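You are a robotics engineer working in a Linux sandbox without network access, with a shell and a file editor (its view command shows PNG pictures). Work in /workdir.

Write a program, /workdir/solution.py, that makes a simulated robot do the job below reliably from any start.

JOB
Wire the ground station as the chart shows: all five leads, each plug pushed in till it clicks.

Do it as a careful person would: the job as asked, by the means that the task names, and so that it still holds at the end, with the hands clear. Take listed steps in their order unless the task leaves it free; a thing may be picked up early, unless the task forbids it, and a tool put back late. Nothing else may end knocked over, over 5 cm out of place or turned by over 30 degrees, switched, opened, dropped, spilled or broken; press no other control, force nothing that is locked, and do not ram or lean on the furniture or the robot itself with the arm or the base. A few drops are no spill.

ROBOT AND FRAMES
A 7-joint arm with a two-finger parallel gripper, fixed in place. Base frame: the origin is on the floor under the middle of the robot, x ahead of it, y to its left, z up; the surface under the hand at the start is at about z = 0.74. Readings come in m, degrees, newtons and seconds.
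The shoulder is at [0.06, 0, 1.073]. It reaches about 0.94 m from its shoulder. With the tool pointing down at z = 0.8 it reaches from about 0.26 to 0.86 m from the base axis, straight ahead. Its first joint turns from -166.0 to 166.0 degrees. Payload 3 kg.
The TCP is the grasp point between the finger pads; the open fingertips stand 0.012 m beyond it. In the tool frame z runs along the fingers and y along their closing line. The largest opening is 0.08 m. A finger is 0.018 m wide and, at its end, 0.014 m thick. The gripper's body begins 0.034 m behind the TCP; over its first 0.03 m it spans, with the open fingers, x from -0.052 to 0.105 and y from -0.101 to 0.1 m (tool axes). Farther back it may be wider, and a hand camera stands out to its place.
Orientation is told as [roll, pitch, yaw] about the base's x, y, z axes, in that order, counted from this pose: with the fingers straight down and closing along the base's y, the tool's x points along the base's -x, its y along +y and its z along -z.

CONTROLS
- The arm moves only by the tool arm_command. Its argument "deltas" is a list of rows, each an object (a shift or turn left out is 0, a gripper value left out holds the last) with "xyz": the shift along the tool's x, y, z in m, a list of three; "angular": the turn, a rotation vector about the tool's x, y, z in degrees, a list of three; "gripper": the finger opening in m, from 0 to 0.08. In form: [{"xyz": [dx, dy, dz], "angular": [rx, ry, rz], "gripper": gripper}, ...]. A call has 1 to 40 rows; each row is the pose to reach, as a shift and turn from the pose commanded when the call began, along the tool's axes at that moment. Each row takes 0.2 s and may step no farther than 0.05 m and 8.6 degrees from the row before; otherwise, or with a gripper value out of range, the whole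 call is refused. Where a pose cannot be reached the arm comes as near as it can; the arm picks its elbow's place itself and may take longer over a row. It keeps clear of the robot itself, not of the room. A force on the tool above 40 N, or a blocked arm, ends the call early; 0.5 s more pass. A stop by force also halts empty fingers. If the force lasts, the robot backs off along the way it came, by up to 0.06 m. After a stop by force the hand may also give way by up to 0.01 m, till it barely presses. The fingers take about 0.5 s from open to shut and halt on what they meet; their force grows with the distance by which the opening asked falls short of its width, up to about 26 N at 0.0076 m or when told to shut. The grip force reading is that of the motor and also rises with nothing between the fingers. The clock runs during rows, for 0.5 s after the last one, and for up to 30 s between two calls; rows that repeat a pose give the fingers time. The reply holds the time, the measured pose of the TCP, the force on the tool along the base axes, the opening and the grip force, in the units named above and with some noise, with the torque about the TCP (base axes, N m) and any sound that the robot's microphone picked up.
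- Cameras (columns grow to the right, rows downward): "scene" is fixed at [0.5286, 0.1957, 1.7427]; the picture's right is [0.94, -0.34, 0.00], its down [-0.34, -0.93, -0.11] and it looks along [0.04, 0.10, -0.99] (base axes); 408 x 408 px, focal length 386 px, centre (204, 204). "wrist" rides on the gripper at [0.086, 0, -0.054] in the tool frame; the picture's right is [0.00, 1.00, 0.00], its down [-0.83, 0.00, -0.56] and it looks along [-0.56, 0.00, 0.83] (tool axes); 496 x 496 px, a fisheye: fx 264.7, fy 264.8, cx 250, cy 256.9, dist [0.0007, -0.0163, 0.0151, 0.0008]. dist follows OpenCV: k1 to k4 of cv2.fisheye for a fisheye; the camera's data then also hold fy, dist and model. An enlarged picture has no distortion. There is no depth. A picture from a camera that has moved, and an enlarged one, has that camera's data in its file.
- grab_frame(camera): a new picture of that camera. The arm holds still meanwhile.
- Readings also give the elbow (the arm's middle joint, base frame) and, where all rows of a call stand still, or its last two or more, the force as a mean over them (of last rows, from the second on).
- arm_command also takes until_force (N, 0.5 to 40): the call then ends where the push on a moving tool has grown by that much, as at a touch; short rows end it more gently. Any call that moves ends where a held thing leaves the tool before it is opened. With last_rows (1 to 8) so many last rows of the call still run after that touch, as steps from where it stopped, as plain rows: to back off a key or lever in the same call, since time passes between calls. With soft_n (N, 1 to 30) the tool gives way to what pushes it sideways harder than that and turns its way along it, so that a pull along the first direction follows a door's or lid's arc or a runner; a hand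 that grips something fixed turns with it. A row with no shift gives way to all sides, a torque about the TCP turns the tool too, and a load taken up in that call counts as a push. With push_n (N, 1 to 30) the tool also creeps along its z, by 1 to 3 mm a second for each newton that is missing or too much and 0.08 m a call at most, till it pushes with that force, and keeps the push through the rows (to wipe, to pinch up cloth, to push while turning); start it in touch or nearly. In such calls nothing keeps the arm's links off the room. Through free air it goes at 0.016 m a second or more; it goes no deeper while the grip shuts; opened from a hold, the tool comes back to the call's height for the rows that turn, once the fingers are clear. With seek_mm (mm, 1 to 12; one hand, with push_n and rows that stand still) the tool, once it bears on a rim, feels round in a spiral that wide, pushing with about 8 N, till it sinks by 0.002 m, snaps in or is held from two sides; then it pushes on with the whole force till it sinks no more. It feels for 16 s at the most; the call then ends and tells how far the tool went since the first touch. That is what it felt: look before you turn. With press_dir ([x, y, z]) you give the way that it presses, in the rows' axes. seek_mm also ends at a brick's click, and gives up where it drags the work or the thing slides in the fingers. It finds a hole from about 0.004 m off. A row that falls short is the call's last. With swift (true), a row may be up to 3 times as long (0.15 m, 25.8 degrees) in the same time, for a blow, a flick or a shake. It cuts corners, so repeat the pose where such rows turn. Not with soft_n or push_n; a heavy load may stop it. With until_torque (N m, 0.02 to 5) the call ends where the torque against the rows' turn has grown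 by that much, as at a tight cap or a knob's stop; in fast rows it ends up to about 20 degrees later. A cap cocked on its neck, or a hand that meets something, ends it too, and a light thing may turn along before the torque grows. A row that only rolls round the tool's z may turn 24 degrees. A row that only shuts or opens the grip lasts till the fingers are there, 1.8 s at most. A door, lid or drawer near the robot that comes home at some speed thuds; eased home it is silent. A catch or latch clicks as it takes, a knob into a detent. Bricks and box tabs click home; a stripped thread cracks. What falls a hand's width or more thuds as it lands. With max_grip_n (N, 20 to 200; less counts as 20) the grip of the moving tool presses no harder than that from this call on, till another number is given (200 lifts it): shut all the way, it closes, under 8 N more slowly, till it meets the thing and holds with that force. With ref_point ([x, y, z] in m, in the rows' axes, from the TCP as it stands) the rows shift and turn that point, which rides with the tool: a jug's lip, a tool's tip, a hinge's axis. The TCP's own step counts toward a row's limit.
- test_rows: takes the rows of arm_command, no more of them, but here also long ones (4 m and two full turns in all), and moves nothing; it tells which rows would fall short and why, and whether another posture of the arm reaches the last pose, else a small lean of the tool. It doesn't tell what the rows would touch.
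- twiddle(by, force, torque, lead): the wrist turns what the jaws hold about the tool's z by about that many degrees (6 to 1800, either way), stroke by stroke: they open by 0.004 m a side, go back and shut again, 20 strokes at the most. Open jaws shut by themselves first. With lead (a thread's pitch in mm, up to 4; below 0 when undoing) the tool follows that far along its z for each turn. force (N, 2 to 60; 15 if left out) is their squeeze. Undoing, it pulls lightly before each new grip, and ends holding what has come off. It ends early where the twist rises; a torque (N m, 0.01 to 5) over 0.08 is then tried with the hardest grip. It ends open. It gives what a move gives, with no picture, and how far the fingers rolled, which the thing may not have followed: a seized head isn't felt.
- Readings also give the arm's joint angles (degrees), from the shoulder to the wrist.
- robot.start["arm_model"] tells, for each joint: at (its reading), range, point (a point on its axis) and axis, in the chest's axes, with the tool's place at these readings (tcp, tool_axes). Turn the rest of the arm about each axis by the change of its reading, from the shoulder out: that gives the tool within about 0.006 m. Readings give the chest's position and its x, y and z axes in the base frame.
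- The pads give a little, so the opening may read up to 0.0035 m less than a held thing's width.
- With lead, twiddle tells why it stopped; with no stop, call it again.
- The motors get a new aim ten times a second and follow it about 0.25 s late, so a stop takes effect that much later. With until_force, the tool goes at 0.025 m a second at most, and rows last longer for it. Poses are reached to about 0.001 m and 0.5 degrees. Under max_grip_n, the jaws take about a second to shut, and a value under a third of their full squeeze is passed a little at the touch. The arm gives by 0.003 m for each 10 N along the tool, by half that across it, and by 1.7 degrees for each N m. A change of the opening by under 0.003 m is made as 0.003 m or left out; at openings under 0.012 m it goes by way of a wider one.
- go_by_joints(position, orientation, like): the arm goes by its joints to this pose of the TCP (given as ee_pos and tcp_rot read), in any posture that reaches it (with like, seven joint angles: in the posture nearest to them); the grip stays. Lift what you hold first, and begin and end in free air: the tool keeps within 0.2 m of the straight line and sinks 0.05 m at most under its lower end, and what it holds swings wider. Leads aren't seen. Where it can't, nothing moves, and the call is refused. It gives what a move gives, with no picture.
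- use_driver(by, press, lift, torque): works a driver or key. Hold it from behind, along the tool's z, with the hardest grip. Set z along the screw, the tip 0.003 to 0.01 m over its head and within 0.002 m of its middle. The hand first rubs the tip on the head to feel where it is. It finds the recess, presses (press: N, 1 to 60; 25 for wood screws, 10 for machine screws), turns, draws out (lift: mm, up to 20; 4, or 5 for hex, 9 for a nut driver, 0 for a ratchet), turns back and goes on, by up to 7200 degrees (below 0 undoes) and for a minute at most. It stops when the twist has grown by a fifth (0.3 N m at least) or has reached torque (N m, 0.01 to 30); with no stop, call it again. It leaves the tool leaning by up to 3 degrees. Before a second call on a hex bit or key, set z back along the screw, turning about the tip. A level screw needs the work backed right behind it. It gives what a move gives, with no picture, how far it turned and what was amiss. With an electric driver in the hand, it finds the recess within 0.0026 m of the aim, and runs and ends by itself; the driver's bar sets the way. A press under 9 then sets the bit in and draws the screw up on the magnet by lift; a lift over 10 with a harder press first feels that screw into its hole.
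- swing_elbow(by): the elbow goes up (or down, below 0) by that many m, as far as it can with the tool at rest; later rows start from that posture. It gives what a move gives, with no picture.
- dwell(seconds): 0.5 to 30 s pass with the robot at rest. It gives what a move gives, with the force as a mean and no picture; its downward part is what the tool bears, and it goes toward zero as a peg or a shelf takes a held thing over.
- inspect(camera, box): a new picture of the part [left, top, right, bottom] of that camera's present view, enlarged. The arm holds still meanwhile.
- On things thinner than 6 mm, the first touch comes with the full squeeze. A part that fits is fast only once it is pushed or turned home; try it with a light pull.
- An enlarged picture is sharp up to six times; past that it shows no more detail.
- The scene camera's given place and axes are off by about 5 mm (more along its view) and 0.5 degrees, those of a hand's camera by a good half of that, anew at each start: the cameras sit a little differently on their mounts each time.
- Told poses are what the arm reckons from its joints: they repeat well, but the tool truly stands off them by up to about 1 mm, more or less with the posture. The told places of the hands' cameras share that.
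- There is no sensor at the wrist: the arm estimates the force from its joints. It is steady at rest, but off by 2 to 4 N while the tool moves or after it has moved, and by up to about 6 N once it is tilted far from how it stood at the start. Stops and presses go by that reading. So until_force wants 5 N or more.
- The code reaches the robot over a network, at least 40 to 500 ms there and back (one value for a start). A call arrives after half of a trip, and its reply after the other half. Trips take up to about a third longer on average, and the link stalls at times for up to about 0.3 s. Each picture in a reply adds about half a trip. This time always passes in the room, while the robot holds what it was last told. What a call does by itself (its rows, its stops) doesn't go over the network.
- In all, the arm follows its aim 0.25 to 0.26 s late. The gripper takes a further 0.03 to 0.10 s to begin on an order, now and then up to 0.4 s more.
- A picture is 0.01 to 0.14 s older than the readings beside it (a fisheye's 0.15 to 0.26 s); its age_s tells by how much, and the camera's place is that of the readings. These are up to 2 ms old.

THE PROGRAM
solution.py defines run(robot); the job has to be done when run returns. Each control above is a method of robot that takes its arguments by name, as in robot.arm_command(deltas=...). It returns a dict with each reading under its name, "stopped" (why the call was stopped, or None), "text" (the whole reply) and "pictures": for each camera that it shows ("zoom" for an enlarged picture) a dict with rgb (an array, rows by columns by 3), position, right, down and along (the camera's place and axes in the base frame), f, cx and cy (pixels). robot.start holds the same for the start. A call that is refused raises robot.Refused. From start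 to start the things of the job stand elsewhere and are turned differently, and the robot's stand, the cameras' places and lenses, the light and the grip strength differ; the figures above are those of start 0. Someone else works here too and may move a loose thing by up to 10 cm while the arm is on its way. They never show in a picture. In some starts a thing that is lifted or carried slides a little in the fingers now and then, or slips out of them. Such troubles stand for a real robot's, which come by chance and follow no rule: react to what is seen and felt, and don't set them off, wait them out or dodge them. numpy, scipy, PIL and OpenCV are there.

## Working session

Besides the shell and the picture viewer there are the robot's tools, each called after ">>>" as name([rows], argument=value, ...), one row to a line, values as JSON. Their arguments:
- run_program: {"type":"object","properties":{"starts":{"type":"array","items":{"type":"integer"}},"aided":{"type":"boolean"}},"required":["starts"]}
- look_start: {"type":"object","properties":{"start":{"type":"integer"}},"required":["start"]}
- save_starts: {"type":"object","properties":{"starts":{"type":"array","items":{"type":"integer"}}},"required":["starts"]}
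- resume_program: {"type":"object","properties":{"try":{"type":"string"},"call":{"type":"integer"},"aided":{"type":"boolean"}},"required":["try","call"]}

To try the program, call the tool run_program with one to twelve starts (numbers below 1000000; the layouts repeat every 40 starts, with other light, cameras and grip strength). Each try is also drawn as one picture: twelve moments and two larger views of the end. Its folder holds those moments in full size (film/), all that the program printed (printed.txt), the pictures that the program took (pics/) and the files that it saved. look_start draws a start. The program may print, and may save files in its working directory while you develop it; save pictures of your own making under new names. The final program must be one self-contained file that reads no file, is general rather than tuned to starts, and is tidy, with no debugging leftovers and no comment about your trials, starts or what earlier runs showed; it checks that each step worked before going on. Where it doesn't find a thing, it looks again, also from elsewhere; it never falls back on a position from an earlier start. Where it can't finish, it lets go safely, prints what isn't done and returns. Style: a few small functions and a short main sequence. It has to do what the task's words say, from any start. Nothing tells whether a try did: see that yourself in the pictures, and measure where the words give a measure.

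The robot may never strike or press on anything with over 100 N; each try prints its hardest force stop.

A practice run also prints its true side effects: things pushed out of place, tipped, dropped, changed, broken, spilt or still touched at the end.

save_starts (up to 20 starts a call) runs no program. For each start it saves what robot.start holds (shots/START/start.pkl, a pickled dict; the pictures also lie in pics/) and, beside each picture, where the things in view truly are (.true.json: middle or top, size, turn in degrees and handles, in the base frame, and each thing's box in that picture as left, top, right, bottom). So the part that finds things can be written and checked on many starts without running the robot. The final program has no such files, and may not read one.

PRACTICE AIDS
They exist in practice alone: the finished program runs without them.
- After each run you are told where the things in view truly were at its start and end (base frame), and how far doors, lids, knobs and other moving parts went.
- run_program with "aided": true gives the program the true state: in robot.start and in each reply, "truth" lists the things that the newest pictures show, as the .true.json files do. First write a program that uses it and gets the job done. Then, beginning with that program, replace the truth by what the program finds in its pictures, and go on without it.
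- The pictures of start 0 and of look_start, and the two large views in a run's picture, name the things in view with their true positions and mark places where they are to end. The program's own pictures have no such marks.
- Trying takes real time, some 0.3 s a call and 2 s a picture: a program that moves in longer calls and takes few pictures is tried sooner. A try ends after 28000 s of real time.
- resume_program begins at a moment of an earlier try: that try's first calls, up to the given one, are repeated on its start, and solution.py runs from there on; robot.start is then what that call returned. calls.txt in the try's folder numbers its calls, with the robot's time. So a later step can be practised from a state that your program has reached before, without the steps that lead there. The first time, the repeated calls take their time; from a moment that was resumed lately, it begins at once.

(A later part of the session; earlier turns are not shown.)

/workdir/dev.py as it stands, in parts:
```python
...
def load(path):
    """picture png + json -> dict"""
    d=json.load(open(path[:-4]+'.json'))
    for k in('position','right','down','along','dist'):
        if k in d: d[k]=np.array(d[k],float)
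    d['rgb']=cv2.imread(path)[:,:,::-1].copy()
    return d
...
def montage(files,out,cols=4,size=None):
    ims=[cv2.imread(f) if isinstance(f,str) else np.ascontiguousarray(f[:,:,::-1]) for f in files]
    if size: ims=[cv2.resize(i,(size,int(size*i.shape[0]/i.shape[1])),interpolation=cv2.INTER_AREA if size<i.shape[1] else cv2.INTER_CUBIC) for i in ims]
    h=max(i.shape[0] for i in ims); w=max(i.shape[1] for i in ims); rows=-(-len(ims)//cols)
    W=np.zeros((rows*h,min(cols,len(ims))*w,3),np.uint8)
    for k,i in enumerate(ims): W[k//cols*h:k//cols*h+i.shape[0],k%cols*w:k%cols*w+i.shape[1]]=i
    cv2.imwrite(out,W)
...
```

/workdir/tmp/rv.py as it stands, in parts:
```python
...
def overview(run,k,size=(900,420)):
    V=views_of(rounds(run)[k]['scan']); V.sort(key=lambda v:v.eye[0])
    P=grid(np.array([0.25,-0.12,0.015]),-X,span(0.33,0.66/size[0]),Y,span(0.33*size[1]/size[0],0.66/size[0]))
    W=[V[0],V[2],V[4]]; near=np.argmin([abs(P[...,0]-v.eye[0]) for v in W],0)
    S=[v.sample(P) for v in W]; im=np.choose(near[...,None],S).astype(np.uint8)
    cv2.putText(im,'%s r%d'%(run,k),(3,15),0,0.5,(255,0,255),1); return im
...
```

>>> run_program(starts=[120,147,151,133,139,103,90,95,98,102,114,119])

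```text
start 120: the program ran to its end; ended at 707 s after 499 calls; force stops 0; side effects: none; picture: runs/041_start120/film.png
truly, at the start (base frame, m): yellow lead middle [0.363, 0.388, 0.742]; yellow lead plug middle [0.383, 0.485, 0.745], turned -25.0 degrees; yellow lead plug middle [0.426, 0.465, 0.745], turned -25.0 degrees; red lead middle [0.412, 0.339, 0.742]; red lead plug middle [0.488, 0.431, 0.745], turned -51.0 degrees; red lead plug middle [0.514, 0.392, 0.745], turned -52.0 degrees; white lead middle [0.477, 0.303, 0.742]; white lead plug middle [0.551, 0.374, 0.744], turned -59.0 degrees; white lead plug middle [0.573, 0.331, 0.744], turned -61.0 degrees; blue lead middle [0.577, 0.18, 0.742]; blue lead plug middle [0.63, 0.285, 0.745], turned -38.0 degrees; blue lead plug middle [0.667, 0.255, 0.745], turned -38.0 degrees; black lead middle [0.644, 0.098, 0.742]; black lead plug middle [0.64, 0.195, 0.745], turned -11.0 degrees; black lead plug middle [0.687, 0.186, 0.745], turned -11.0 degrees
truly, at the end (base frame, m): yellow lead middle [0.417, 0.447, 0.759]; yellow lead plug middle [0.45, 0.546, 0.776], turned -45.0 degrees; yellow lead plug middle [0.521, 0.475, 0.776], turned -45.0 degrees; red lead middle [0.483, 0.366, 0.757]; red lead plug middle [0.48, 0.511, 0.776], turned -45.0 degrees; red lead plug middle [0.621, 0.371, 0.776], turned -45.0 degrees; white lead middle [0.535, 0.328, 0.759]; white lead plug middle [0.552, 0.442, 0.776], turned -45.0 degrees; white lead plug middle [0.654, 0.339, 0.775], turned -45.0 degrees; blue lead middle [0.586, 0.262, 0.757]; blue lead plug middle [0.583, 0.408, 0.776], turned -45.0 degrees; blue lead plug middle [0.729, 0.262, 0.776], turned -45.0 degrees; black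 lead middle [0.662, 0.2, 0.761]; black lead plug middle [0.686, 0.305, 0.775], turned -43.0 degrees; black lead plug middle [0.766, 0.226, 0.776], turned -45.0 degrees; lithium cell middle [0.99, -0.021, 0.779], turned 135.0 degrees
r7 n267 7 bla (378,-126,5) h28 s1.01 c4.7 p3 a-2 z17 | dz 0.2 F-2 gap -1.4 | own 0.95 oth 0.03 sag 0.00 dep -8.7 sag 0.00 dep -8.2 sag 0.00 dep -8.6 sag 0.00 dep -8.2 sag 0.00 dep -7.9 sag 0.00 dep -8.0 sag 0.00 dep -12.0 park (410,-130) --
10 of 10 plugs have clicked home.
rounds 13 cal 35 0.17 outs [1.2, 0.8, 1.0, 0.2, 0.5, 1.0, 0.5, 1.4, 0.1, 1.0] real 980

start 147: the program ran to its end; ended at 866 s after 546 calls; force stops 0; side effects: none; picture: runs/041_start147/film.png
truly, at the start (base frame, m): yellow lead middle [0.395, 0.391, 0.742]; yellow lead plug middle [0.414, 0.489, 0.745], turned -25.0 degrees; yellow lead plug middle [0.457, 0.469, 0.745], turned -25.0 degrees; red lead middle [0.418, 0.419, 0.746]; red lead plug middle [0.525, 0.465, 0.745], turned -79.0 degrees; red lead plug middle [0.533, 0.418, 0.745], turned -80.0 degrees; white lead middle [0.543, 0.308, 0.742]; white lead plug middle [0.601, 0.393, 0.744], turned -47.0 degrees; white lead plug middle [0.633, 0.357, 0.744], turned -47.0 degrees; blue lead middle [0.618, 0.224, 0.743]; blue lead plug middle [0.664, 0.332, 0.745], turned -35.0 degrees; blue lead plug middle [0.703, 0.304, 0.746], turned -37.0 degrees; black lead middle [0.664, 0.203, 0.744]; black lead plug middle [0.741, 0.264, 0.745], turned -65.0 degrees; black lead plug middle [0.761, 0.221, 0.745], turned -65.0 degrees
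truly, at the end (base frame, m): yellow lead middle [0.454, 0.481, 0.759]; yellow lead plug middle [0.485, 0.582, 0.776], turned -45.0 degrees; yellow lead plug middle [0.556, 0.511, 0.776], turned -45.0 degrees; red lead middle [0.534, 0.412, 0.769]; red lead plug middle [0.516, 0.547, 0.776], turned 136.0 degrees; red lead plug middle [0.656, 0.406, 0.775], turned 118.0 degrees; white lead middle [0.568, 0.365, 0.768]; white lead plug middle [0.588, 0.477, 0.776], turned -45.0 degrees; white lead plug middle [0.689, 0.374, 0.776], turned -45.0 degrees; blue lead middle [0.624, 0.294, 0.76]; blue lead plug middle [0.619, 0.443, 0.776], turned -45.0 degrees; blue lead plug middle [0.764, 0.298, 0.776], turned -47.0 degrees; black lead middle [0.729, 0.255, 0.774]; black lead plug middle [0.72, 0.338, 0.777], turned -42.0 degrees; black lead plug middle [0.801, 0.261, 0.776], turned -46.0 degrees; wiring chart middle [0.862, 0.594, 0.888], turned -44.0 degrees
   !! short 188 [ 0.0003 -0.0088 -0.0038]
r8 n301 4 blu (299,-73,6) h18 s0.82 c6.0 CABLE a-40 m4 | dz -0.1 F0 gap -1.1 | park (299,-119) --
r10 n356 8 blu (304,-37,8) h35 s0.76 c8.0 CABLE p-6 a-90 m-24 z20 | dz -0.0 F1 gap -0.6 | park (310,-79) --
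r11 n379 8 blu (307,-38,8) h34 s0.75 c8.8 CABLE p-9 a-51 m-4 z20 e(13,-22,0) | dz 0.2 F0 gap 0.2 | park (309,-99) --
r12 n402 8 blu (312,-25,9) h20 s0.85 c8.6 CABLE p-7 a-41 z20 e(10,-28,13) | dz -0.0 F-1 gap -0.8 | park (300,-109) --
r13 n425 8 blu (313,-31,9) h22 s0.73 c7.6 CABLE p-10 a-71 z20 | dz 0.1 F-0 gap -0.6 | park (380,-59) --
r14 n448 8 blu (315,-36,9) h29 s0.72 c6.8 CABLE p-12 a-62 z23 | dz -0.2 F-1 gap -0.5 | park (380,-69) --
r15 n469 8 blu (309,-41,10) h37 s0.82 c11.6 CABLE p-12 a-113 m-72 e(-15,-2,8) | dz -0.5 F-0 gap -1.0 | park (319,-89) --
r16 n490 8 blu (327,-87,8) h39 s0.94 c8.0 a0 e(-12,-10,16) | dz 10.2 F0 gap 5.6 MISS | --
10 of 10 plugs have clicked home.
rounds 18 cal 35 0.13 outs [0.8, 0.5, 0.5, 0.5, 0.4, 1.4, 0.3, 1.4, 1.4, 1.0] real 1164

start 151: the program ran to its end; ended at 879 s after 626 calls; force stops 1, the hardest at 40 N; side effects: none; picture: runs/041_start151/film.png
truly, at the start (base frame, m): yellow lead middle [0.26, 0.454, 0.747]; yellow lead plug middle [0.292, 0.547, 0.745], turned -31.0 degrees; yellow lead plug middle [0.31, 0.535, 0.745], turned -16.0 degrees; red lead middle [0.315, 0.456, 0.744]; red lead plug middle [0.389, 0.535, 0.745], turned -61.0 degrees; red lead plug middle [0.426, 0.51, 0.745], turned -56.0 degrees; white lead middle [0.285, 0.408, 0.743]; white lead plug middle [0.354, 0.481, 0.744], turned -59.0 degrees; white lead plug middle [0.383, 0.443, 0.744], turned -59.0 degrees; blue lead middle [0.428, 0.274, 0.742]; blue lead plug middle [0.488, 0.375, 0.745], turned -42.0 degrees; blue lead plug middle [0.523, 0.342, 0.745], turned -42.0 degrees; black lead middle [0.565, 0.235, 0.742]; black lead plug middle [0.597, 0.327, 0.745], turned -33.0 degrees; black lead plug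 middle [0.638, 0.301, 0.745], turned -33.0 degrees
truly, at the end (base frame, m): yellow lead middle [0.342, 0.537, 0.759]; yellow lead plug middle [0.344, 0.652, 0.776], turned -44.0 degrees; yellow lead plug middle [0.415, 0.581, 0.776], turned -44.0 degrees; red lead middle [0.372, 0.502, 0.762]; red lead plug middle [0.374, 0.617, 0.776], turned -44.0 degrees; red lead plug middle [0.514, 0.477, 0.776], turned -46.0 degrees; white lead middle [0.433, 0.43, 0.761]; white lead plug middle [0.446, 0.548, 0.776], turned -45.0 degrees; white lead plug middle [0.548, 0.445, 0.776], turned -45.0 degrees; blue lead middle [0.482, 0.366, 0.758]; blue lead plug middle [0.477, 0.512, 0.776], turned -42.0 degrees; blue lead plug middle [0.623, 0.368, 0.776], turned -46.0 degrees; black lead middle [0.556, 0.307, 0.762]; black lead plug middle [0.58, 0.411, 0.776], turned -45.0 degrees; black lead plug middle [0.66, 0.332, 0.776], turned -45.0 degrees; wiring chart middle [0.684, 0.648, 0.888], turned -52.0 degrees
r3 n131 7 bla (393,-40,5) h12 s0.93 c6.8 CABLE a-60 m4 | dz 0.3 F0 gap -1.8 | park (420,-100) --
   !! call 289 stopped in row 1: the force on the tool passed its limit at 40 N (the readings are from after the stop); the commanded pose is now the measured one [-0.8, 0.6, -1.1]
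r8 n281 2 yel (0,-49,5) h65 s1.15 c7.8 CABLE p4 a-59 m-32 | dz 0.1 F-1 gap -1.8 | park (20,-99) --
r10 n339 5 red (191,-50,6) h-22 s0.81 c8.7 CABLE a-99 m-16 | dz -0.0 F-0 gap -1.8 | park (180,-69) --
r11 n362 5 red (192,-74,7) h-30 s1.01 c5.4 p-5 a-7 m10 e(-10,-28,15) | dz 10.5 F0 gap 9.9 MISS | --
r13 n416 1 red (208,-23,12) h-47 s0.77 c7.8 CABLE p-14 a-62 m-24 z32 | dz 0.2 F-1 gap -1.5 | park (240,-79) lif 1.00 --
   nothing to take; plugs []
r15 n453 1 red (212,-93,2) h0 s0.00 c20.9 a-3 e(0,-30,13) | dz 0.4 F1 gap -11.0 MISS | --
r16 n472 1 red (217,-55,12) h-129 s0.65 c9.4 CABLE p-24 a-64 m60 z35 | dz -0.4 F0 gap -1.5 | park (217,-85) lif 1.00 --
r17 n496 1 red (217,-31,11) h-93 s0.78 c8.8 CABLE p-18 a-90 m52 z32 | dz -0.9 F-1 gap -1.8 | park (309,-109) lif 1.00 --
r18 n521 1 red (199,-71,14) h45 s0.71 c6.4 CABLE p-16 a-52 m-28 z38 | dz 0.7 F0 gap -1.5 | park (230,-99) lif 1.00 --
   nothing to take; plugs []
r20 n555 1 red (218,-172,-3) h-82 s0.61 c6.9 CABLE p-26 a-40 m-24 | dz 3.1 F7 gap -1.8 | park (220,-200) lif 1.00 --
10 of 10 plugs have clicked home.
rounds 20 cal 35 0.14 outs [1.5, 0.5, 1.0, 0.5, 1.8, 1.0, 0.4, 0.5, 0.5, 0.5] real 1247

start 133: the program ran to its end; ended at 938 s after 648 calls; force stops 1, the hardest at 40 N; side effects: none; picture: runs/041_start133/film.png
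truly, at the start (base frame, m): yellow lead middle [0.346, 0.408, 0.744]; yellow lead plug middle [0.362, 0.505, 0.745], turned -24.0 degrees; yellow lead plug middle [0.406, 0.488, 0.745], turned -24.0 degrees; red lead middle [0.342, 0.369, 0.743]; red lead plug middle [0.437, 0.437, 0.746], turned -65.0 degrees; red lead plug middle [0.457, 0.393, 0.745], turned -65.0 degrees; white lead middle [0.457, 0.271, 0.742]; white lead plug middle [0.497, 0.364, 0.744], turned -36.0 degrees; white lead plug middle [0.535, 0.335, 0.744], turned -36.0 degrees; blue lead middle [0.544, 0.214, 0.742]; blue lead plug middle [0.586, 0.324, 0.745], turned -33.0 degrees; blue lead plug middle [0.627, 0.298, 0.745], turned -33.0 degrees; black lead middle [0.623, 0.145, 0.742]; black lead plug middle [0.656, 0.237, 0.745], turned -34.0 degrees; black lead plug middle [0.696, 0.211, 0.745], turned -34.0 degrees
truly, at the end (base frame, m): yellow lead middle [0.382, 0.481, 0.762]; yellow lead plug middle [0.415, 0.581, 0.776], turned -45.0 degrees; yellow lead plug middle [0.485, 0.511, 0.776], turned -45.0 degrees; red lead middle [0.438, 0.411, 0.758]; red lead plug middle [0.445, 0.547, 0.776], turned -45.0 degrees; red lead plug middle [0.585, 0.406, 0.776], turned -46.0 degrees; white lead middle [0.542, 0.378, 0.794]; white lead plug middle [0.517, 0.477, 0.775], turned -45.0 degrees; white lead plug middle [0.619, 0.374, 0.776], turned -45.0 degrees; blue lead middle [0.559, 0.297, 0.759]; blue lead plug middle [0.548, 0.443, 0.776], turned -45.0 degrees; blue lead plug middle [0.694, 0.298, 0.776], turned -46.0 degrees; black lead middle [0.624, 0.244, 0.757]; black lead plug middle [0.651, 0.341, 0.775], turned -45.0 degrees; black lead plug middle [0.73, 0.261, 0.776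], turned -45.0 degrees; lithium cell middle [0.955, 0.014, 0.779], turned 135.0 degrees
   !! call 175 stopped in row 15: the force on the tool passed its limit at 40 N (the readings are from after the stop); the commanded pose is now the measured one [-2.0, -0.7, 0.3]
r5 n204 8 blu (345,-60,6) h-28 s0.91 c3.6 a-3 m10 e(28,-9,13) | dz 11.2 F3 gap 8.7 MISS | --
r6 n224 8 blu (342,-58,6) h-37 s0.99 c6.8 CABLE a-50 | dz 0.7 F3 gap -1.2 | park (309,-119) --
r10 n346 5 red (159,-120,5) h-41 s1.18 c2.3 a-3 e(0,-15,13) | dz 0.3 F3 gap -1.3 | own 0.94 oth 0.00 sag 0.00 dep -8.2 sag 0.00 dep -8.3 sag 0.00 dep -12.4 sag 0.00 dep -8.1 sag 0.00 dep -8.0 sag 0.00 dep -7.9 sag 0.00 dep -11.8 park (150,-149) --
r12 n467 1 red (140,-51,7) h-42 s1.10 c5.0 p-6 a-8 m20 l10 | dz 0.1 F2 gap -1.0 | bac 21.2 own 0.94 oth 0.00 sag 1.7 dep -8.5 sag 1.2 dep -9.7 sag 2.5 dep -8.2 sag 2.5 dep -10.5 sag 2.9 dep -10.4 sag 0.77 dep -9.9 sag 0.62 dep -10.0 park (140,-79) --
10 of 10 plugs have clicked home.
rounds 17 cal 35 0.27 outs [1.0, 1.0, 1.5, 0.9, 0.5, 1.0, 0.4, 1.8, 1.0, 1.0] real 1344

start 139: the program ran to its end; ended at 2527 s after 1741 calls; force stops 1, the hardest at 40 N; side effects: none; picture: runs/041_start139/film.png
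truly, at the start (base frame, m): yellow lead middle [0.191, 0.521, 0.742]; yellow lead plug middle [0.25, 0.601, 0.745], turned -50.0 degrees; yellow lead plug middle [0.281, 0.564, 0.745], turned -50.0 degrees; red lead middle [0.275, 0.515, 0.742]; red lead plug middle [0.341, 0.613, 0.745], turned -46.0 degrees; red lead plug middle [0.375, 0.578, 0.745], turned -46.0 degrees; white lead middle [0.356, 0.445, 0.742]; white lead plug middle [0.421, 0.523, 0.744], turned -53.0 degrees; white lead plug middle [0.45, 0.485, 0.744], turned -53.0 degrees; blue lead middle [0.377, 0.366, 0.742]; blue lead plug middle [0.476, 0.429, 0.745], turned -69.0 degrees; blue lead plug middle [0.492, 0.384, 0.745], turned -69.0 degrees; black lead middle [0.535, 0.236, 0.742]; black lead plug middle [0.556, 0.332, 0.745], turned -26.0 degrees; black lead plug middle [0.599, 0.311, 0.745], turned -26.0 degrees
truly, at the end (base frame, m): yellow lead middle [0.276, 0.588, 0.759]; yellow lead plug middle [0.309, 0.688, 0.776], turned -45.0 degrees; yellow lead plug middle [0.379, 0.617, 0.776], turned -44.0 degrees; red lead middle [0.392, 0.549, 0.774]; red lead plug middle [0.339, 0.652, 0.776], turned -44.0 degrees; red lead plug middle [0.48, 0.512, 0.777], turned -50.0 degrees; white lead middle [0.362, 0.452, 0.751]; white lead plug middle [0.411, 0.583, 0.776], turned -45.0 degrees; white lead plug middle [0.449, 0.412, 0.752], turned -68.0 degrees; blue lead middle [0.441, 0.408, 0.764]; blue lead plug middle [0.442, 0.549, 0.776], turned -45.0 degrees; blue lead plug middle [0.587, 0.404, 0.776], turned -45.0 degrees; black lead middle [0.524, 0.341, 0.762]; black lead plug middle [0.544, 0.445, 0.775], turned -43.0 degrees; black lead plug middle [0.625, 0.367, 0.776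], turned 136.0 degrees; wiring chart middle [0.662, 0.736, 0.888], turned -51.0 degrees
6 F1 gap -8.4 MISS | --
r35 n1059 6 whi (250,-79,12) h34 s0.87 c9.3 CABLE p11 a-37 m-12 e(10,-23,4) | dz -0.1 F1 gap -4.0 MISS | --
r36 n1078 6 whi (239,-59,9) h31 s0.83 c4.4 a-3 m-10 e(9,-24,4) | dz 0.6 F2 gap -8.6 MISS | --
r37 n1100 6 whi (238,-61,12) h40 s0.86 c5.0 p5 a-3 m-20 e(8,-24,4) fla 12.1 gap -1.4 f 1.9 | dz -0.4 F1 gap -8.4 MISS | <pop@1114> --
r39 n1159 6 whi (236,-58,10) h40 s0.87 c9.6 CABLE a-63 m-88 z17 | dz 0.8 F2 gap -1.4 | park (300,-89) lif 1.00 <pop@1169> --
r40 n1184 6 whi (271,-90,12) h59 s1.00 c2.1 p4 a0 m-20 fla 12.4 gap -1.6 f 1.3 | dz -0.4 F0 gap -8.6 MISS | --
r41 n1210 3 whi (143,-36,6) h30 s0.97 c8.4 CABLE p7 a-46 e(-4,-15,8) | dz 0.6 F1 gap -1.4 | park (150,-109) --
r43 n1267 6 whi (263,-93,10) h25 s0.92 c0.2 p3 a-3 | dz 0.3 F0 gap -8.6 MISS | --
r44 n1289 6 whi (265,-91,10) h19 s0.87 c1.1 p4 a0 | dz 0.4 F2 gap -8.4 MISS | --
r45 n1311 6 whi (263,-92,12) h21 s0.91 c6.8 CABLE p10 a-44 m-76 | dz -0.0 F1 gap -1.6 | park (319,-79) --
r46 n1334 6 whi (294,-87,12) h12 s0.84 c1.5 p10 a-3 fla 12.2 gap -1.6 f 1.00 | dz -0.6 F1 gap -8.6 MISS | --
r47 n1358 6 whi (295,-87,11) h6 s0.79 c6.4 CABLE p7 a-44 m-52 | dz -0.0 F1 gap -1.1 | park (380,-119) <pop@1365> --
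r48 n1379 <pop@1368> 6 whi (319,-75,10) h35 s1.00 c3.6 a-3 l6 e(-15,2,17) | dz 0.4 F1 gap -8.6 MISS | --
r49 n1401 6 whi (318,-75,10) h32 s0.96 c2.5 a-3 e(-13,-8,16) | dz 8.3 F2 gap 6.3 MISS | --
r50 n1420 6 whi (310,-75,11) h35 s0.86 c1.8 p4 a0 m-10 | dz -0.3 F2 gap -8.6 MISS | --
r51 n1442 8 blu (411,-58,8) h36 s1.05 c1.8 p-4 a-3 m-20 | dz 0.1 F2 gap -0.6 | own 0.98 oth 0.00 sag 0.00 pus -5.4 sag 0.00 pus -5.0 sag 0.00 pus -9.6 sag 0.00 pus -4.6 sag 0.00 pus -11.4 sag 0.00 pus -9.2 sag 0.00 pus -9.7 park (410,-89) --
r52 n1537 6 whi (304,-77,12) h35 s0.92 c0.6 p4 a-3 m-10 fla 12.4 gap -1.4 f 12.1 | dz -0.3 F0 gap -8.1 MISS | --
r54 n1594 4 blu (299,-119,5) h31 s1.07 c6.0 CABLE a-41 | dz 0.2 F0 gap -1.4 | park (319,-159) --
r56 n1649 6 whi (297,-106,12) h30 s0.65 c5.2 p6 a-3 fla 12.3 gap -1.6 f 12.7 | dz -0.4 F1 gap -8.6 MISS | --
r57 n1673 6 whi (298,-105,9) h24 s0.90 c0.7 a-3 | dz 0.1 F2 gap -8.6 MISS | --
r58 n1695 6 whi (299,-106,10) h19 s0.75 c3.3 a-3 | dz -0.2 F2 gap -8.6 MISS | --
r59 n1715 6 whi (297,-107,12) h21 s0.69 c5.4 p9 a-7 fla 12.2 gap -1.4 f 12.8 | dz -0.5 F0 gap -8.6 MISS | --
Not done: the white lead is not plugged into power unit 5 V OUT.
9 of 10 plugs have clicked home.
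rounds 60 cal 35 0.08 outs [0.8, 0.9, 0.8, 0.6, 0.9, 1.8, inf, 1.8, 0.3, 0.8] real 2826

start 103: the program ran to its end; ended at 821 s after 437 calls; force stops 0; side effects: none; picture: runs/041_start103/film.png
truly, at the start (base frame, m): yellow lead middle [0.333, 0.573, 0.742]; yellow lead plug middle [0.39, 0.655, 0.745], turned -49.0 degrees; yellow lead plug middle [0.422, 0.618, 0.745], turned -49.0 degrees; red lead middle [0.394, 0.468, 0.742]; red lead plug middle [0.452, 0.571, 0.745], turned -41.0 degrees; red lead plug middle [0.488, 0.539, 0.745], turned -41.0 degrees; white lead middle [0.506, 0.422, 0.742]; white lead plug middle [0.546, 0.516, 0.744], turned -36.0 degrees; white lead plug middle [0.584, 0.487, 0.744], turned -36.0 degrees; blue lead middle [0.527, 0.347, 0.742]; blue lead plug middle [0.614, 0.426, 0.745], turned -60.0 degrees; blue lead plug middle [0.639, 0.384, 0.745], turned -60.0 degrees; black lead middle [0.575, 0.228, 0.742]; black lead plug middle [0.64, 0.301, 0.745], turned -56.0 degrees; black lead plug middle [0.667, 0.262, 0.745], turned -56.0 degrees
truly, at the end (base frame, m): yellow lead middle [0.419, 0.586, 0.763]; yellow lead plug middle [0.45, 0.688, 0.776], turned -45.0 degrees; yellow lead plug middle [0.521, 0.617, 0.776], turned -45.0 degrees; red lead middle [0.477, 0.509, 0.757]; red lead plug middle [0.48, 0.653, 0.775], turned -45.0 degrees; red lead plug middle [0.621, 0.512, 0.775], turned -45.0 degrees; white lead middle [0.54, 0.465, 0.759]; white lead plug middle [0.552, 0.583, 0.776], turned -45.0 degrees; white lead plug middle [0.654, 0.48, 0.776], turned -45.0 degrees; blue lead middle [0.588, 0.402, 0.757]; blue lead plug middle [0.583, 0.549, 0.776], turned -45.0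 degrees; blue lead plug middle [0.729, 0.404, 0.775], turned -46.0 degrees; black lead middle [0.663, 0.342, 0.759]; black lead plug middle [0.686, 0.447, 0.775], turned -46.0 degrees; black lead plug middle [0.766, 0.367, 0.776], turned -45.0 degrees; lithium cell middle [0.99, 0.12, 0.779], turned 135.0 degrees
r3 n138 7 bla (360,-88,4) h46 s1.03 c0.4 a-3 l3 | dz 0.0 F-0 gap -1.4 | own 0.59 oth 0.36 park (339,-79) --
r6 n221 3 whi (190,-62,5) h25 s1.12 c3.0 a-3 l3 e(-27,-13,11) <pop@229> | dz -0.1 F-1 gap -0.8 | own 0.87 oth 0.00 sag 0.00 pus -0.26 OK
r11 n384 2 yel (51,-41,5) h-9 s1.05 c7.0 CABLE a-59 m-4 | dz 0.1 F0 gap -1.3 | park (29,-109) --
10 of 10 plugs have clicked home.
rounds 13 cal 35 0.10 outs [0.5, 0.8, 1.0, 0.5, 0.5, 1.0, 0.3, 0.5, 1.0, 1.5] real 1075

start 90: the program ran to its end; ended at 582 s after 356 calls; force stops 0; side effects: none; picture: runs/041_start90/film.png
truly, at the start (base frame, m): yellow lead middle [0.306, 0.451, 0.742]; yellow lead plug middle [0.361, 0.534, 0.745], turned -47.0 degrees; yellow lead plug middle [0.393, 0.499, 0.745], turned -47.0 degrees; red lead middle [0.383, 0.407, 0.742]; red lead plug middle [0.474, 0.482, 0.745], turned -62.0 degrees; red lead plug middle [0.496, 0.439, 0.745], turned -62.0 degrees; white lead middle [0.443, 0.317, 0.742]; white lead plug middle [0.521, 0.384, 0.744], turned -63.0 degrees; white lead plug middle [0.542, 0.341, 0.744], turned -63.0 degrees; blue lead middle [0.548, 0.223, 0.744]; blue lead plug middle [0.605, 0.321, 0.745], turned -39.0 degrees; blue lead plug middle [0.642, 0.291, 0.745], turned -39.0 degrees; black lead middle [0.508, 0.181, 0.742]; black lead plug middle [0.556, 0.266, 0.745], turned -43.0 degrees; black lead plug middle [0.591, 0.234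, 0.745], turned -43.0 degrees
truly, at the end (base frame, m): yellow lead middle [0.382, 0.483, 0.758]; yellow lead plug middle [0.415, 0.582, 0.776], turned -45.0 degrees; yellow lead plug middle [0.485, 0.511, 0.776], turned -45.0 degrees; red lead middle [0.441, 0.404, 0.758]; red lead plug middle [0.445, 0.547, 0.776], turned -45.0 degrees; red lead plug middle [0.585, 0.406, 0.776], turned -45.0 degrees; white lead middle [0.502, 0.361, 0.758]; white lead plug middle [0.517, 0.477, 0.776], turned -45.0 degrees; white lead plug middle [0.619, 0.374, 0.775], turned -45.0 degrees; blue lead middle [0.548, 0.3, 0.758]; blue lead plug middle [0.548, 0.443, 0.776], turned -45.0 degrees; blue lead plug middle [0.694, 0.298, 0.776], turned -45.0 degrees; black lead middle [0.628, 0.236, 0.76]; black lead plug middle [0.651, 0.341, 0.776], turned -46.0 degrees; black lead plug middle [0.731, 0.261, 0.776], turned -45.0 degrees; wiring chart middle [0.771, 0.642, 0.888], turned -57.0 degrees
10 of 10 plugs have clicked home.
rounds 10 cal 35 0.17 outs [0.5, 0.9, 1.0, 0.8, 0.5, 1.0, 0.3, 0.5, 0.8, 0.1] real 861

start 95: the program ran to its end; ended at 695 s after 405 calls; force stops 0; side effects: none; picture: runs/041_start95/film.png
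truly, at the start (base frame, m): yellow lead middle [0.318, 0.437, 0.742]; yellow lead plug middle [0.368, 0.523, 0.745], turned -44.0 degrees; yellow lead plug middle [0.402, 0.49, 0.745], turned -44.0 degrees; red lead middle [0.37, 0.391, 0.742]; red lead plug middle [0.44, 0.486, 0.745], turned -48.0 degrees; red lead plug middle [0.472, 0.45, 0.745], turned -48.0 degrees; white lead middle [0.454, 0.289, 0.742]; white lead plug middle [0.515, 0.371, 0.744], turned -50.0 degrees; white lead plug middle [0.546, 0.333, 0.744], turned -50.0 degrees; blue lead middle [0.513, 0.22, 0.742]; blue lead plug middle [0.588, 0.31, 0.745], turned -42.0 degrees; blue lead plug middle [0.607, 0.283, 0.745], turned -48.0 degrees; black lead middle [0.627, 0.059, 0.745]; black lead plug middle [0.732, 0.046, 0.745], turned 101.0 degrees; black lead plug middle [0.698, 0.135, 0.745], turned 119.0 degrees
truly, at the end (base frame, m): yellow lead middle [0.381, 0.484, 0.759]; yellow lead plug middle [0.415, 0.582, 0.776], turned -45.0 degrees; yellow lead plug middle [0.485, 0.511, 0.776], turned -46.0 degrees; red lead middle [0.442, 0.403, 0.757]; red lead plug middle [0.445, 0.547, 0.775], turned -45.0 degrees; red lead plug middle [0.586, 0.406, 0.776], turned -45.0 degrees; white lead middle [0.505, 0.359, 0.759]; white lead plug middle [0.517, 0.477, 0.776], turned -44.0 degrees; white lead plug middle [0.619, 0.374, 0.776], turned -45.0 degrees; blue lead middle [0.548, 0.299, 0.759]; blue lead plug middle [0.548, 0.443, 0.776], turned -45.0 degrees; blue lead plug middle [0.694, 0.297, 0.776], turned -45.0 degrees; black lead middle [0.657, 0.295, 0.762]; black lead plug middle [0.73, 0.261, 0.776], turned 134.0 degrees; black lead plug middle [0.651, 0.341, 0.776], turned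 134.0 degrees; wiring chart middle [0.778, 0.514, 0.888], turned -47.0 degrees
r1 n69 2 yel (68,-72,5) h-25 s1.20 c6.0 CABLE p5 a-39 m-4 | dz 0.1 F3 gap -1.1 | park (40,-89) --
r9 n319 4 blu (305,-81,5) h-1 s0.87 c6.5 CABLE a-41 | dz 0.1 F2 gap -1.7 | park (290,-159) --
10 of 10 plugs have clicked home.
rounds 12 cal 35 0.10 outs [0.5, 0.8, 1.0, 0.5, 0.5, 0.8, 0.4, 0.8, 0.7, 0.8] real 937

start 98: the program ran to its end; ended at 623 s after 385 calls; force stops 0; side effects: none; picture: runs/041_start98/film.png
truly, at the start (base frame, m): yellow lead middle [0.319, 0.518, 0.742]; yellow lead plug middle [0.366, 0.605, 0.745], turned -42.0 degrees; yellow lead plug middle [0.402, 0.573, 0.745], turned -42.0 degrees; red lead middle [0.371, 0.414, 0.742]; red lead plug middle [0.428, 0.517, 0.745], turned -41.0 degrees; red lead plug middle [0.465, 0.485, 0.745], turned -41.0 degrees; white lead middle [0.463, 0.359, 0.742]; white lead plug middle [0.488, 0.457, 0.744], turned -28.0 degrees; white lead plug middle [0.53, 0.434, 0.744], turned -28.0 degrees; blue lead middle [0.56, 0.263, 0.744]; blue lead plug middle [0.589, 0.376, 0.745], turned -26.0 degrees; blue lead plug middle [0.632, 0.355, 0.745], turned -27.0 degrees; black lead middle [0.58, 0.207, 0.742]; black lead plug middle [0.643, 0.281, 0.745], turned -53.0 degrees; black lead plug middle [0.671, 0.243, 0.745], turned -54.0 degrees
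truly, at the end (base frame, m): yellow lead middle [0.383, 0.551, 0.759]; yellow lead plug middle [0.415, 0.652, 0.776], turned -45.0 degrees; yellow lead plug middle [0.485, 0.582, 0.776], turned -45.0 degrees; red lead middle [0.437, 0.482, 0.761]; red lead plug middle [0.445, 0.617, 0.776], turned -45.0 degrees; red lead plug middle [0.584, 0.477, 0.776], turned -48.0 degrees; white lead middle [0.502, 0.432, 0.76]; white lead plug middle [0.517, 0.548, 0.776], turned -45.0 degrees; white lead plug middle [0.619, 0.445, 0.776], turned -45.0 degrees; blue lead middle [0.549, 0.37, 0.759]; blue lead plug middle [0.548, 0.514, 0.776], turned -45.0 degrees; blue lead plug middle [0.693, 0.368, 0.776], turned -46.0 degrees; black lead middle [0.627, 0.308, 0.76]; black lead plug middle [0.651, 0.412, 0.776], turned -45.0 degrees; black lead plug middle [0.731, 0.332, 0.776], turned -45.0 degrees; wiring chart middle [0.795, 0.586, 0.888], turned -51.0 degrees
r7 n266 7 bla (390,-42,6) h15 s0.95 c6.8 CABLE a-60 m-8 | dz 0.9 F-2 gap -0.9 | park (420,-99) --
10 of 10 plugs have clicked home.
rounds 11 cal 34 0.13 outs [0.9, 1.5, 1.8, 0.9, 0.2, 1.5, 0.6, 0.5, 1.3, 0.9] real 897

start 102: the program ran to its end; ended at 660 s after 390 calls; force stops 0; side effects: none; picture: runs/041_start102/film.png
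truly, at the start (base frame, m): yellow lead middle [0.263, 0.502, 0.742]; yellow lead plug middle [0.329, 0.576, 0.745], turned -56.0 degrees; yellow lead plug middle [0.356, 0.536, 0.745], turned -56.0 degrees; red lead middle [0.357, 0.43, 0.742]; red lead plug middle [0.437, 0.516, 0.745], turned -54.0 degrees; red lead plug middle [0.465, 0.477, 0.745], turned -54.0 degrees; white lead middle [0.439, 0.318, 0.742]; white lead plug middle [0.481, 0.411, 0.744], turned -37.0 degrees; white lead plug middle [0.519, 0.381, 0.744], turned -37.0 degrees; blue lead middle [0.564, 0.22, 0.744]; blue lead plug middle [0.552, 0.337, 0.745], turned -6.0 degrees; blue lead plug middle [0.606, 0.331, 0.746], turned -11.0 degrees; black lead middle [0.592, 0.216, 0.745]; black lead plug middle [0.675, 0.261, 0.745], turned -77.0 degrees; black lead plug middle [0.693, 0.218, 0.745], turned -78.0 degrees
truly, at the end (base frame, m): yellow lead middle [0.348, 0.516, 0.759]; yellow lead plug middle [0.379, 0.617, 0.776], turned -45.0 degrees; yellow lead plug middle [0.45, 0.546, 0.776], turned -45.0 degrees; red lead middle [0.407, 0.438, 0.759]; red lead plug middle [0.41, 0.582, 0.776], turned -45.0 degrees; red lead plug middle [0.55, 0.441, 0.776], turned -45.0 degrees; white lead middle [0.467, 0.397, 0.759]; white lead plug middle [0.481, 0.513, 0.776], turned -45.0 degrees; white lead plug middle [0.583, 0.409, 0.775], turned -45.0 degrees; blue lead middle [0.513, 0.334, 0.758]; blue lead plug middle [0.513, 0.479, 0.776], turned -45.0 degrees; blue lead plug middle [0.658, 0.333, 0.776], turned -46.0 degrees; black lead middle [0.592, 0.272, 0.759]; black lead plug middle [0.615, 0.376, 0.776], turned -45.0 degrees; black lead plug middle [0.695, 0.296, 0.776],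 turned -45.0 degrees; wiring chart middle [0.727, 0.65, 0.888], turned -54.0 degrees
r8 n292 5 red (158,-49,5) h-8 s1.10 c7.6 CABLE a-80 | dz -0.0 F2 gap -1.8 | park (140,-119) --
10 of 10 plugs have clicked home.
rounds 11 cal 35 0.17 outs [1.0, 1.2, 1.5, 0.7, 0.5, 1.0, 0.5, 1.0, 1.2, 0.9] real 891

start 114: the program ran to its end; ended at 546 s after 386 calls; force stops 0; side effects: none; picture: runs/041_start114/film.png
truly, at the start (base frame, m): yellow lead middle [0.266, 0.518, 0.742]; yellow lead plug middle [0.323, 0.6, 0.745], turned -49.0 degrees; yellow lead plug middle [0.355, 0.564, 0.745], turned -49.0 degrees; red lead middle [0.333, 0.414, 0.744]; red lead plug middle [0.373, 0.526, 0.745], turned -27.0 degrees; red lead plug middle [0.405, 0.502, 0.745], turned -30.0 degrees; white lead middle [0.361, 0.372, 0.742]; white lead plug middle [0.44, 0.447, 0.744], turned -55.0 degrees; white lead plug middle [0.45, 0.397, 0.744], turned -53.0 degrees; blue lead middle [0.488, 0.285, 0.742]; blue lead plug middle [0.557, 0.377, 0.745], turned -42.0 degrees; blue lead plug middle [0.592, 0.344, 0.745], turned -42.0 degrees; black lead middle [0.481, 0.192, 0.742]; black lead plug middle [0.528, 0.278, 0.745], turned -42.0 degrees; black lead plug middle [0.563, 0.245, 0.745], turned -42.0 degrees
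truly, at the end (base frame, m): yellow lead middle [0.312, 0.552, 0.759]; yellow lead plug middle [0.344, 0.652, 0.776], turned -45.0 degrees; yellow lead plug middle [0.415, 0.582, 0.776], turned -45.0 degrees; red lead middle [0.372, 0.474, 0.757]; red lead plug middle [0.374, 0.617, 0.776], turned -45.0 degrees; red lead plug middle [0.514, 0.476, 0.775], turned -46.0 degrees; white lead middle [0.432, 0.431, 0.76]; white lead plug middle [0.446, 0.548, 0.776], turned -45.0 degrees; white lead plug middle [0.548, 0.445, 0.776], turned -45.0 degrees; blue lead middle [0.475, 0.374, 0.758]; blue lead plug middle [0.477, 0.514, 0.776], turned -45.0 degrees; blue lead plug middle [0.623, 0.369, 0.776], turned -45.0 degrees; black lead middle [0.556, 0.307, 0.761]; black lead plug middle [0.58, 0.412, 0.776], turned -45.0 degrees; black lead plug middle [0.66, 0.332, 0.776], turned -45.0 degrees; wiring chart middle [0.704, 0.674, 0.888], turned -49.0 degrees
r5 n201 3 whi (213,-81,6) h29 s1.13 c1.0 p8 a1 | dz 2.8 F8 gap -1.3 | own 0.53 oth 0.32 park (200,-69) --
10 of 10 plugs have clicked home.
rounds 11 cal 35 0.12 outs [0.2, 0.5, 0.5, 0.5, 0.1, 1.8, 0.5, 0.5, 1.0, 0.5] real 820

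start 119: the program ran to its end; ended at 783 s after 526 calls; force stops 0; side effects: none; picture: runs/041_start119/film.png
truly, at the start (base frame, m): yellow lead middle [0.372, 0.417, 0.747]; yellow lead plug middle [0.339, 0.521, 0.745], turned -8.0 degrees; yellow lead plug middle [0.474, 0.483, 0.747], turned -48.0 degrees; red lead middle [0.336, 0.433, 0.744]; red lead plug middle [0.448, 0.456, 0.745], turned -90.0 degrees; red lead plug middle [0.454, 0.423, 0.745], turned -83.0 degrees; white lead middle [0.487, 0.278, 0.742]; white lead plug middle [0.501, 0.378, 0.744], turned -19.0 degrees; white lead plug middle [0.545, 0.363, 0.744], turned -26.0 degrees; blue lead middle [0.531, 0.221, 0.743]; blue lead plug middle [0.614, 0.308, 0.745], turned -57.0 degrees; blue lead plug middle [0.635, 0.264, 0.745], turned -50.0 degrees; black lead middle [0.47, 0.175, 0.745]; black lead plug middle [0.495, 0.267, 0.746], turned -31.0 degrees; black lead plug middle [0.541, 0.246, 0.745], turned -33.0 degrees
truly, at the end (base frame, m): yellow lead middle [0.382, 0.483, 0.759]; yellow lead plug middle [0.415, 0.582, 0.776], turned -45.0 degrees; yellow lead plug middle [0.485, 0.511, 0.776], turned -43.0 degrees; red lead middle [0.442, 0.403, 0.758]; red lead plug middle [0.445, 0.547, 0.775], turned -45.0 degrees; red lead plug middle [0.585, 0.406, 0.776], turned -45.0 degrees; white lead middle [0.502, 0.362, 0.759]; white lead plug middle [0.517, 0.477, 0.776], turned -45.0 degrees; white lead plug middle [0.618, 0.374, 0.776], turned -46.0 degrees; blue lead middle [0.549, 0.298, 0.756]; blue lead plug middle [0.548, 0.443, 0.775], turned -45.0 degrees; blue lead plug middle [0.694, 0.298, 0.776], turned -45.0 degrees; black lead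 middle [0.627, 0.235, 0.762]; black lead plug middle [0.651, 0.341, 0.776], turned -45.0 degrees; black lead plug middle [0.731, 0.261, 0.775], turned -45.0 degrees; lithium cell middle [0.955, 0.014, 0.779], turned 135.0 degrees
r6 n241 9 bla (271,-262,2) h148 s0.81 c2.1 a-2 | dz -0.4 F1 gap -8.3 MISS | --
r9 n328 9 bla (326,-136,6) h-22 s1.09 c7.2 CABLE p-3 a-70 m4 | dz 0.0 F1 gap -1.3 | park (279,-200) --
r11 n384 7 bla (228,-151,8) h89 s0.97 c4.4 p-16 a-5 m10 z17 fla 16.4 gap -1.00 f 3.8 | dz -0.5 F3 gap -1.1 | own 0.67 oth 0.11 park (250,-199) --
10 of 10 plugs have clicked home.
rounds 16 cal 35 0.15 outs [1.5, 1.2, 1.2, 0.5, 1.0, 1.2, 0.8, 0.5, 0.8, 0.8] real 1067
```

```bash
cd /workdir; sed 's/| own [0-9.]* oth [0-9.]*//; s/sag 0.00 //g' runs/041_start139/lines.txt | sed -n '8,34p' | cut -c1-175; cat > tmp/t_o3.py <<'EOF'
from rv import *
import sys
montage([overview(sys.argv[1],int(k),(660,300)) for k in sys.argv[2:]],'tmp/m.png',3)
EOF
./py -c "
import pickle; print([(i,s['n']) for i,s in enumerate(pickle.load(open('runs/041_start139/scenes.pkl','rb')))])"
```

```text
r7 n265 1 red (82,-41,5) h28 s1.11 c6.8 CABLE p5 a-59 m4 | dz -0.4 F4 gap -1.6 | park (120,-99) --
r8 n288 1 red (112,-101,6) h45 s1.28 c1.3 a-7 | dz 0.4 F1 gap -1.4  dep -7.2 pus 3.1 OK
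r9 n322 6 whi (237,-22,5) h35 s1.00 c7.8 CABLE p4 a-59 m-16 | dz -0.1 F2 gap -1.4 | park (280,-69) --
r10 n345 6 whi (294,-60,6) h10 s1.12 c0.2 a-3 | dz -0.0 F1 gap -0.7  pus 0.50 OK
r11 n376 3 whi (200,-48,5) h22 s1.00 c9.8 CABLE p4 a-67 m-8 e(28,7,8) | dz 0.4 F1 gap -1.4 | park (210,-69) --
r12 n399 <pop, pop@388> 3 whi (208,-61,5) h29 s1.17 c0.9 a0 m-10 | dz -0.4 F2 gap -1.0  sag 0.02 pus 0.95 OK
r13 n432 8 blu (366,-69,9) h-40 s0.89 c2.9 p-12 a-1 m10 l6 fla 13.0 gap -0.10 f 2.9 | dz -0.5 F2 gap -0.6  pus -3.1 OK
r14 n470 4 blu (131,-51,6) h50 s0.98 c9.8 CABLE a-70 e(15,1,8) | dz -0.2 F0 gap -1.4 | park (200,-89) --
r15 n494 AGAIN 6 out 2.7 <pop@483> <pop@489> --
r16 n516 4 blu (191,-99,7) h39 s1.01 c3.3 p4 a-3 m-10 e(13,7,15) | dz -0.1 F1 gap -0.8  pus -4.7 OK
r17 n547 AGAIN 6 out 0.8 <pop@554> sag 0.01 pus -10.9 pus -10.1 pus -11.5 pus 3.6 --
r18 n608 6 whi (279,-80,15) h17 s0.79 c5.3 p24 a-3 m-10 e(3,-25,4) fla 12.4 gap -1.4 f 3.0 | dz -0.4 F1 gap -8.6 MISS | --
r19 n633 6 whi (280,-79,14) h4 s0.79 c2.5 p22 a-3 fla 13.3 gap -1.4 f 0.70 | dz 1.0 F1 gap -8.1 MISS | --
r20 n657 5 red (449,-66,4) h-50 s1.10 c4.4 a-3 m20 l10 | dz -0.2 F0 gap -1.2  <pop@664> sag 4.1 dep -5.0 pus 3.3 OK
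r21 n688 <thud@677> 9 bla (128,-77,7) h16 s1.05 c2.4 p-15 a-4 e(-7,-14,15) fla 12.2 gap -0.40 f 8.1 | dz 1.2 F1 gap -1.2  dep -7.9 dep -8.6 dep -11.6 dep -7.6 pus 0.28 OK
r22 n753 1 red (180,-166,5) h135 s1.17 c10.7 CABLE p3 a-39 m-24 e(-14,6,8) | dz 2.8 F9 gap -1.1 | park (170,-139) --
r23 n776 1 red (155,-159,5) h119 s1.28 c0.2 a-3 | dz 3.0 F4 gap -1.4  dep -6.3 pus 3.1 OK
r24 n809 6 whi (232,-87,9) h25 s0.86 c2.1 a-7 | dz -0.5 F2 gap -8.6 MISS | --
r25 n831 6 whi (232,-87,11) h22 s0.85 c3.2 p6 a0 e(5,-12,4) | dz 0.3 F2 gap -8.6 MISS | --
r26 n851 6 whi (232,-86,9) h18 s0.83 c2.5 p-8 a-4 m10 | dz -0.0 F0 gap -8.6 MISS | --
r27 n873 6 whi (231,-85,12) h26 s0.78 c9.7 CABLE p4 a-38 m12 e(8,-10,4) | dz 0.4 F1 gap -4.0 MISS | --
r28 n895 6 whi (224,-70,10) h28 s0.76 c5.6 a-3 e(12,-22,4) | dz 0.5 F2 gap -8.6 MISS | --
r29 n915 6 whi (226,-70,10) h35 s0.79 c8.1 CABLE a-53 m-68 z26 | dz 0.2 F3 gap -1.1 | park (270,-79) lif 1.00 --
r30 n939 6 whi (246,-76,10) h35 s0.90 c0.4 a-3 | dz 0.5 F2 gap -8.6 MISS | --
r31 n959 6 whi (247,-77,12) h37 s0.83 c2.6 p8 a-7 fla 12.2 gap -1.20 f 13.9 | dz -0.8 F3 gap -8.6 MISS | --
r32 n985 6 whi (247,-78,12) h37 s0.85 c1.6 p8 a-3 m-10 fla 12.3 gap -1.4 f 2.4 | dz -0.5 F2 gap -8.6 MISS | --
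r33 n1009 6 whi (249,-77,12) h31 s0.92 c1.2 p6 a-7 fla 12.3 gap -1.6 f 1.8 | dz -0.4 F2 gap -8.6 MISS | --
[(0, 38), (1, 72), (2, 104), (3, 134), (4, 166), (5, 200), (6, 233), (7, 265), (8, 288), (9, 322), (10, 345), (11, 376), (12, 399), (13, 432), (14, 470), (15, 494), (16, 516), (17, 547), (18, 608), (19, 633), (20, 657), (21, 688), (22, 753), (23, 776), (24, 809), (25, 831), (26, 851), (27, 873), (28, 895), (29, 915), (30, 939), (31, 959), (32, 985), (33, 1009), (34, 1034), (35, 1059), (36, 1078), (37, 1100), (38, 1126), (39, 1159), (40, 1184), (41, 1210), (42, 1234), (43, 1267), (44, 1289), (45, 1311), (46, 1334), (47, 1358), (48, 1379), (49, 1401), (50, 1420), (51, 1442), (52, 1537), (53, 1561), (54, 1594), (55, 1615), (56, 1649), (57, 1673), (58, 1695), (59, 1715), (60, 1741)]
```

```bash
cd /workdir && ls && wc -l src/*.py && cat b.sh final.sh build.sh
```

```text
b.sh
base0.py
base1.py
build.sh
dev.py
final.sh
last.sh
pics
py
runs
shots
solution.py
src
start0
tmp
  115 src/a_head.py
   67 src/aided1.py
  121 src/b_arm.py
   45 src/c_station.py
   21 src/collect.py
  128 src/d_survey.py
   43 src/dbg.py
   37 src/dbg2.py
  297 src/e_leads.py
  172 src/f_plan.py
  286 src/g_act.py
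    3 src/p1.py
   10 src/probe.py
    1 src/quiet.py
   14 src/res.py
   10 src/t3.py
   38 src/t4.py
   29 src/test2.py
    1 src/verbose.py
 1438 total
#!/bin/bash
cd /workdir; ./build.sh a_head b_arm c_station d_survey e_leads f_plan g_act dbg dbg2 ${1:-quiet}
#!/bin/bash
cd /workdir/src; cat a_head.py b_arm.py c_station.py d_survey.py e_leads.py f_plan.py g_act.py | grep -v '^ *report(' > ../solution.py; cd ..; python3 -c "import solution"; wc -l solution.py; awk 'length>120' solution.py; python3 -m pyflakes solution.py 2>/dev/null
#!/bin/bash
cd /workdir/src; cat "${@/%/.py}" > ../solution.py; cd ..; python3 -c "import solution"
```

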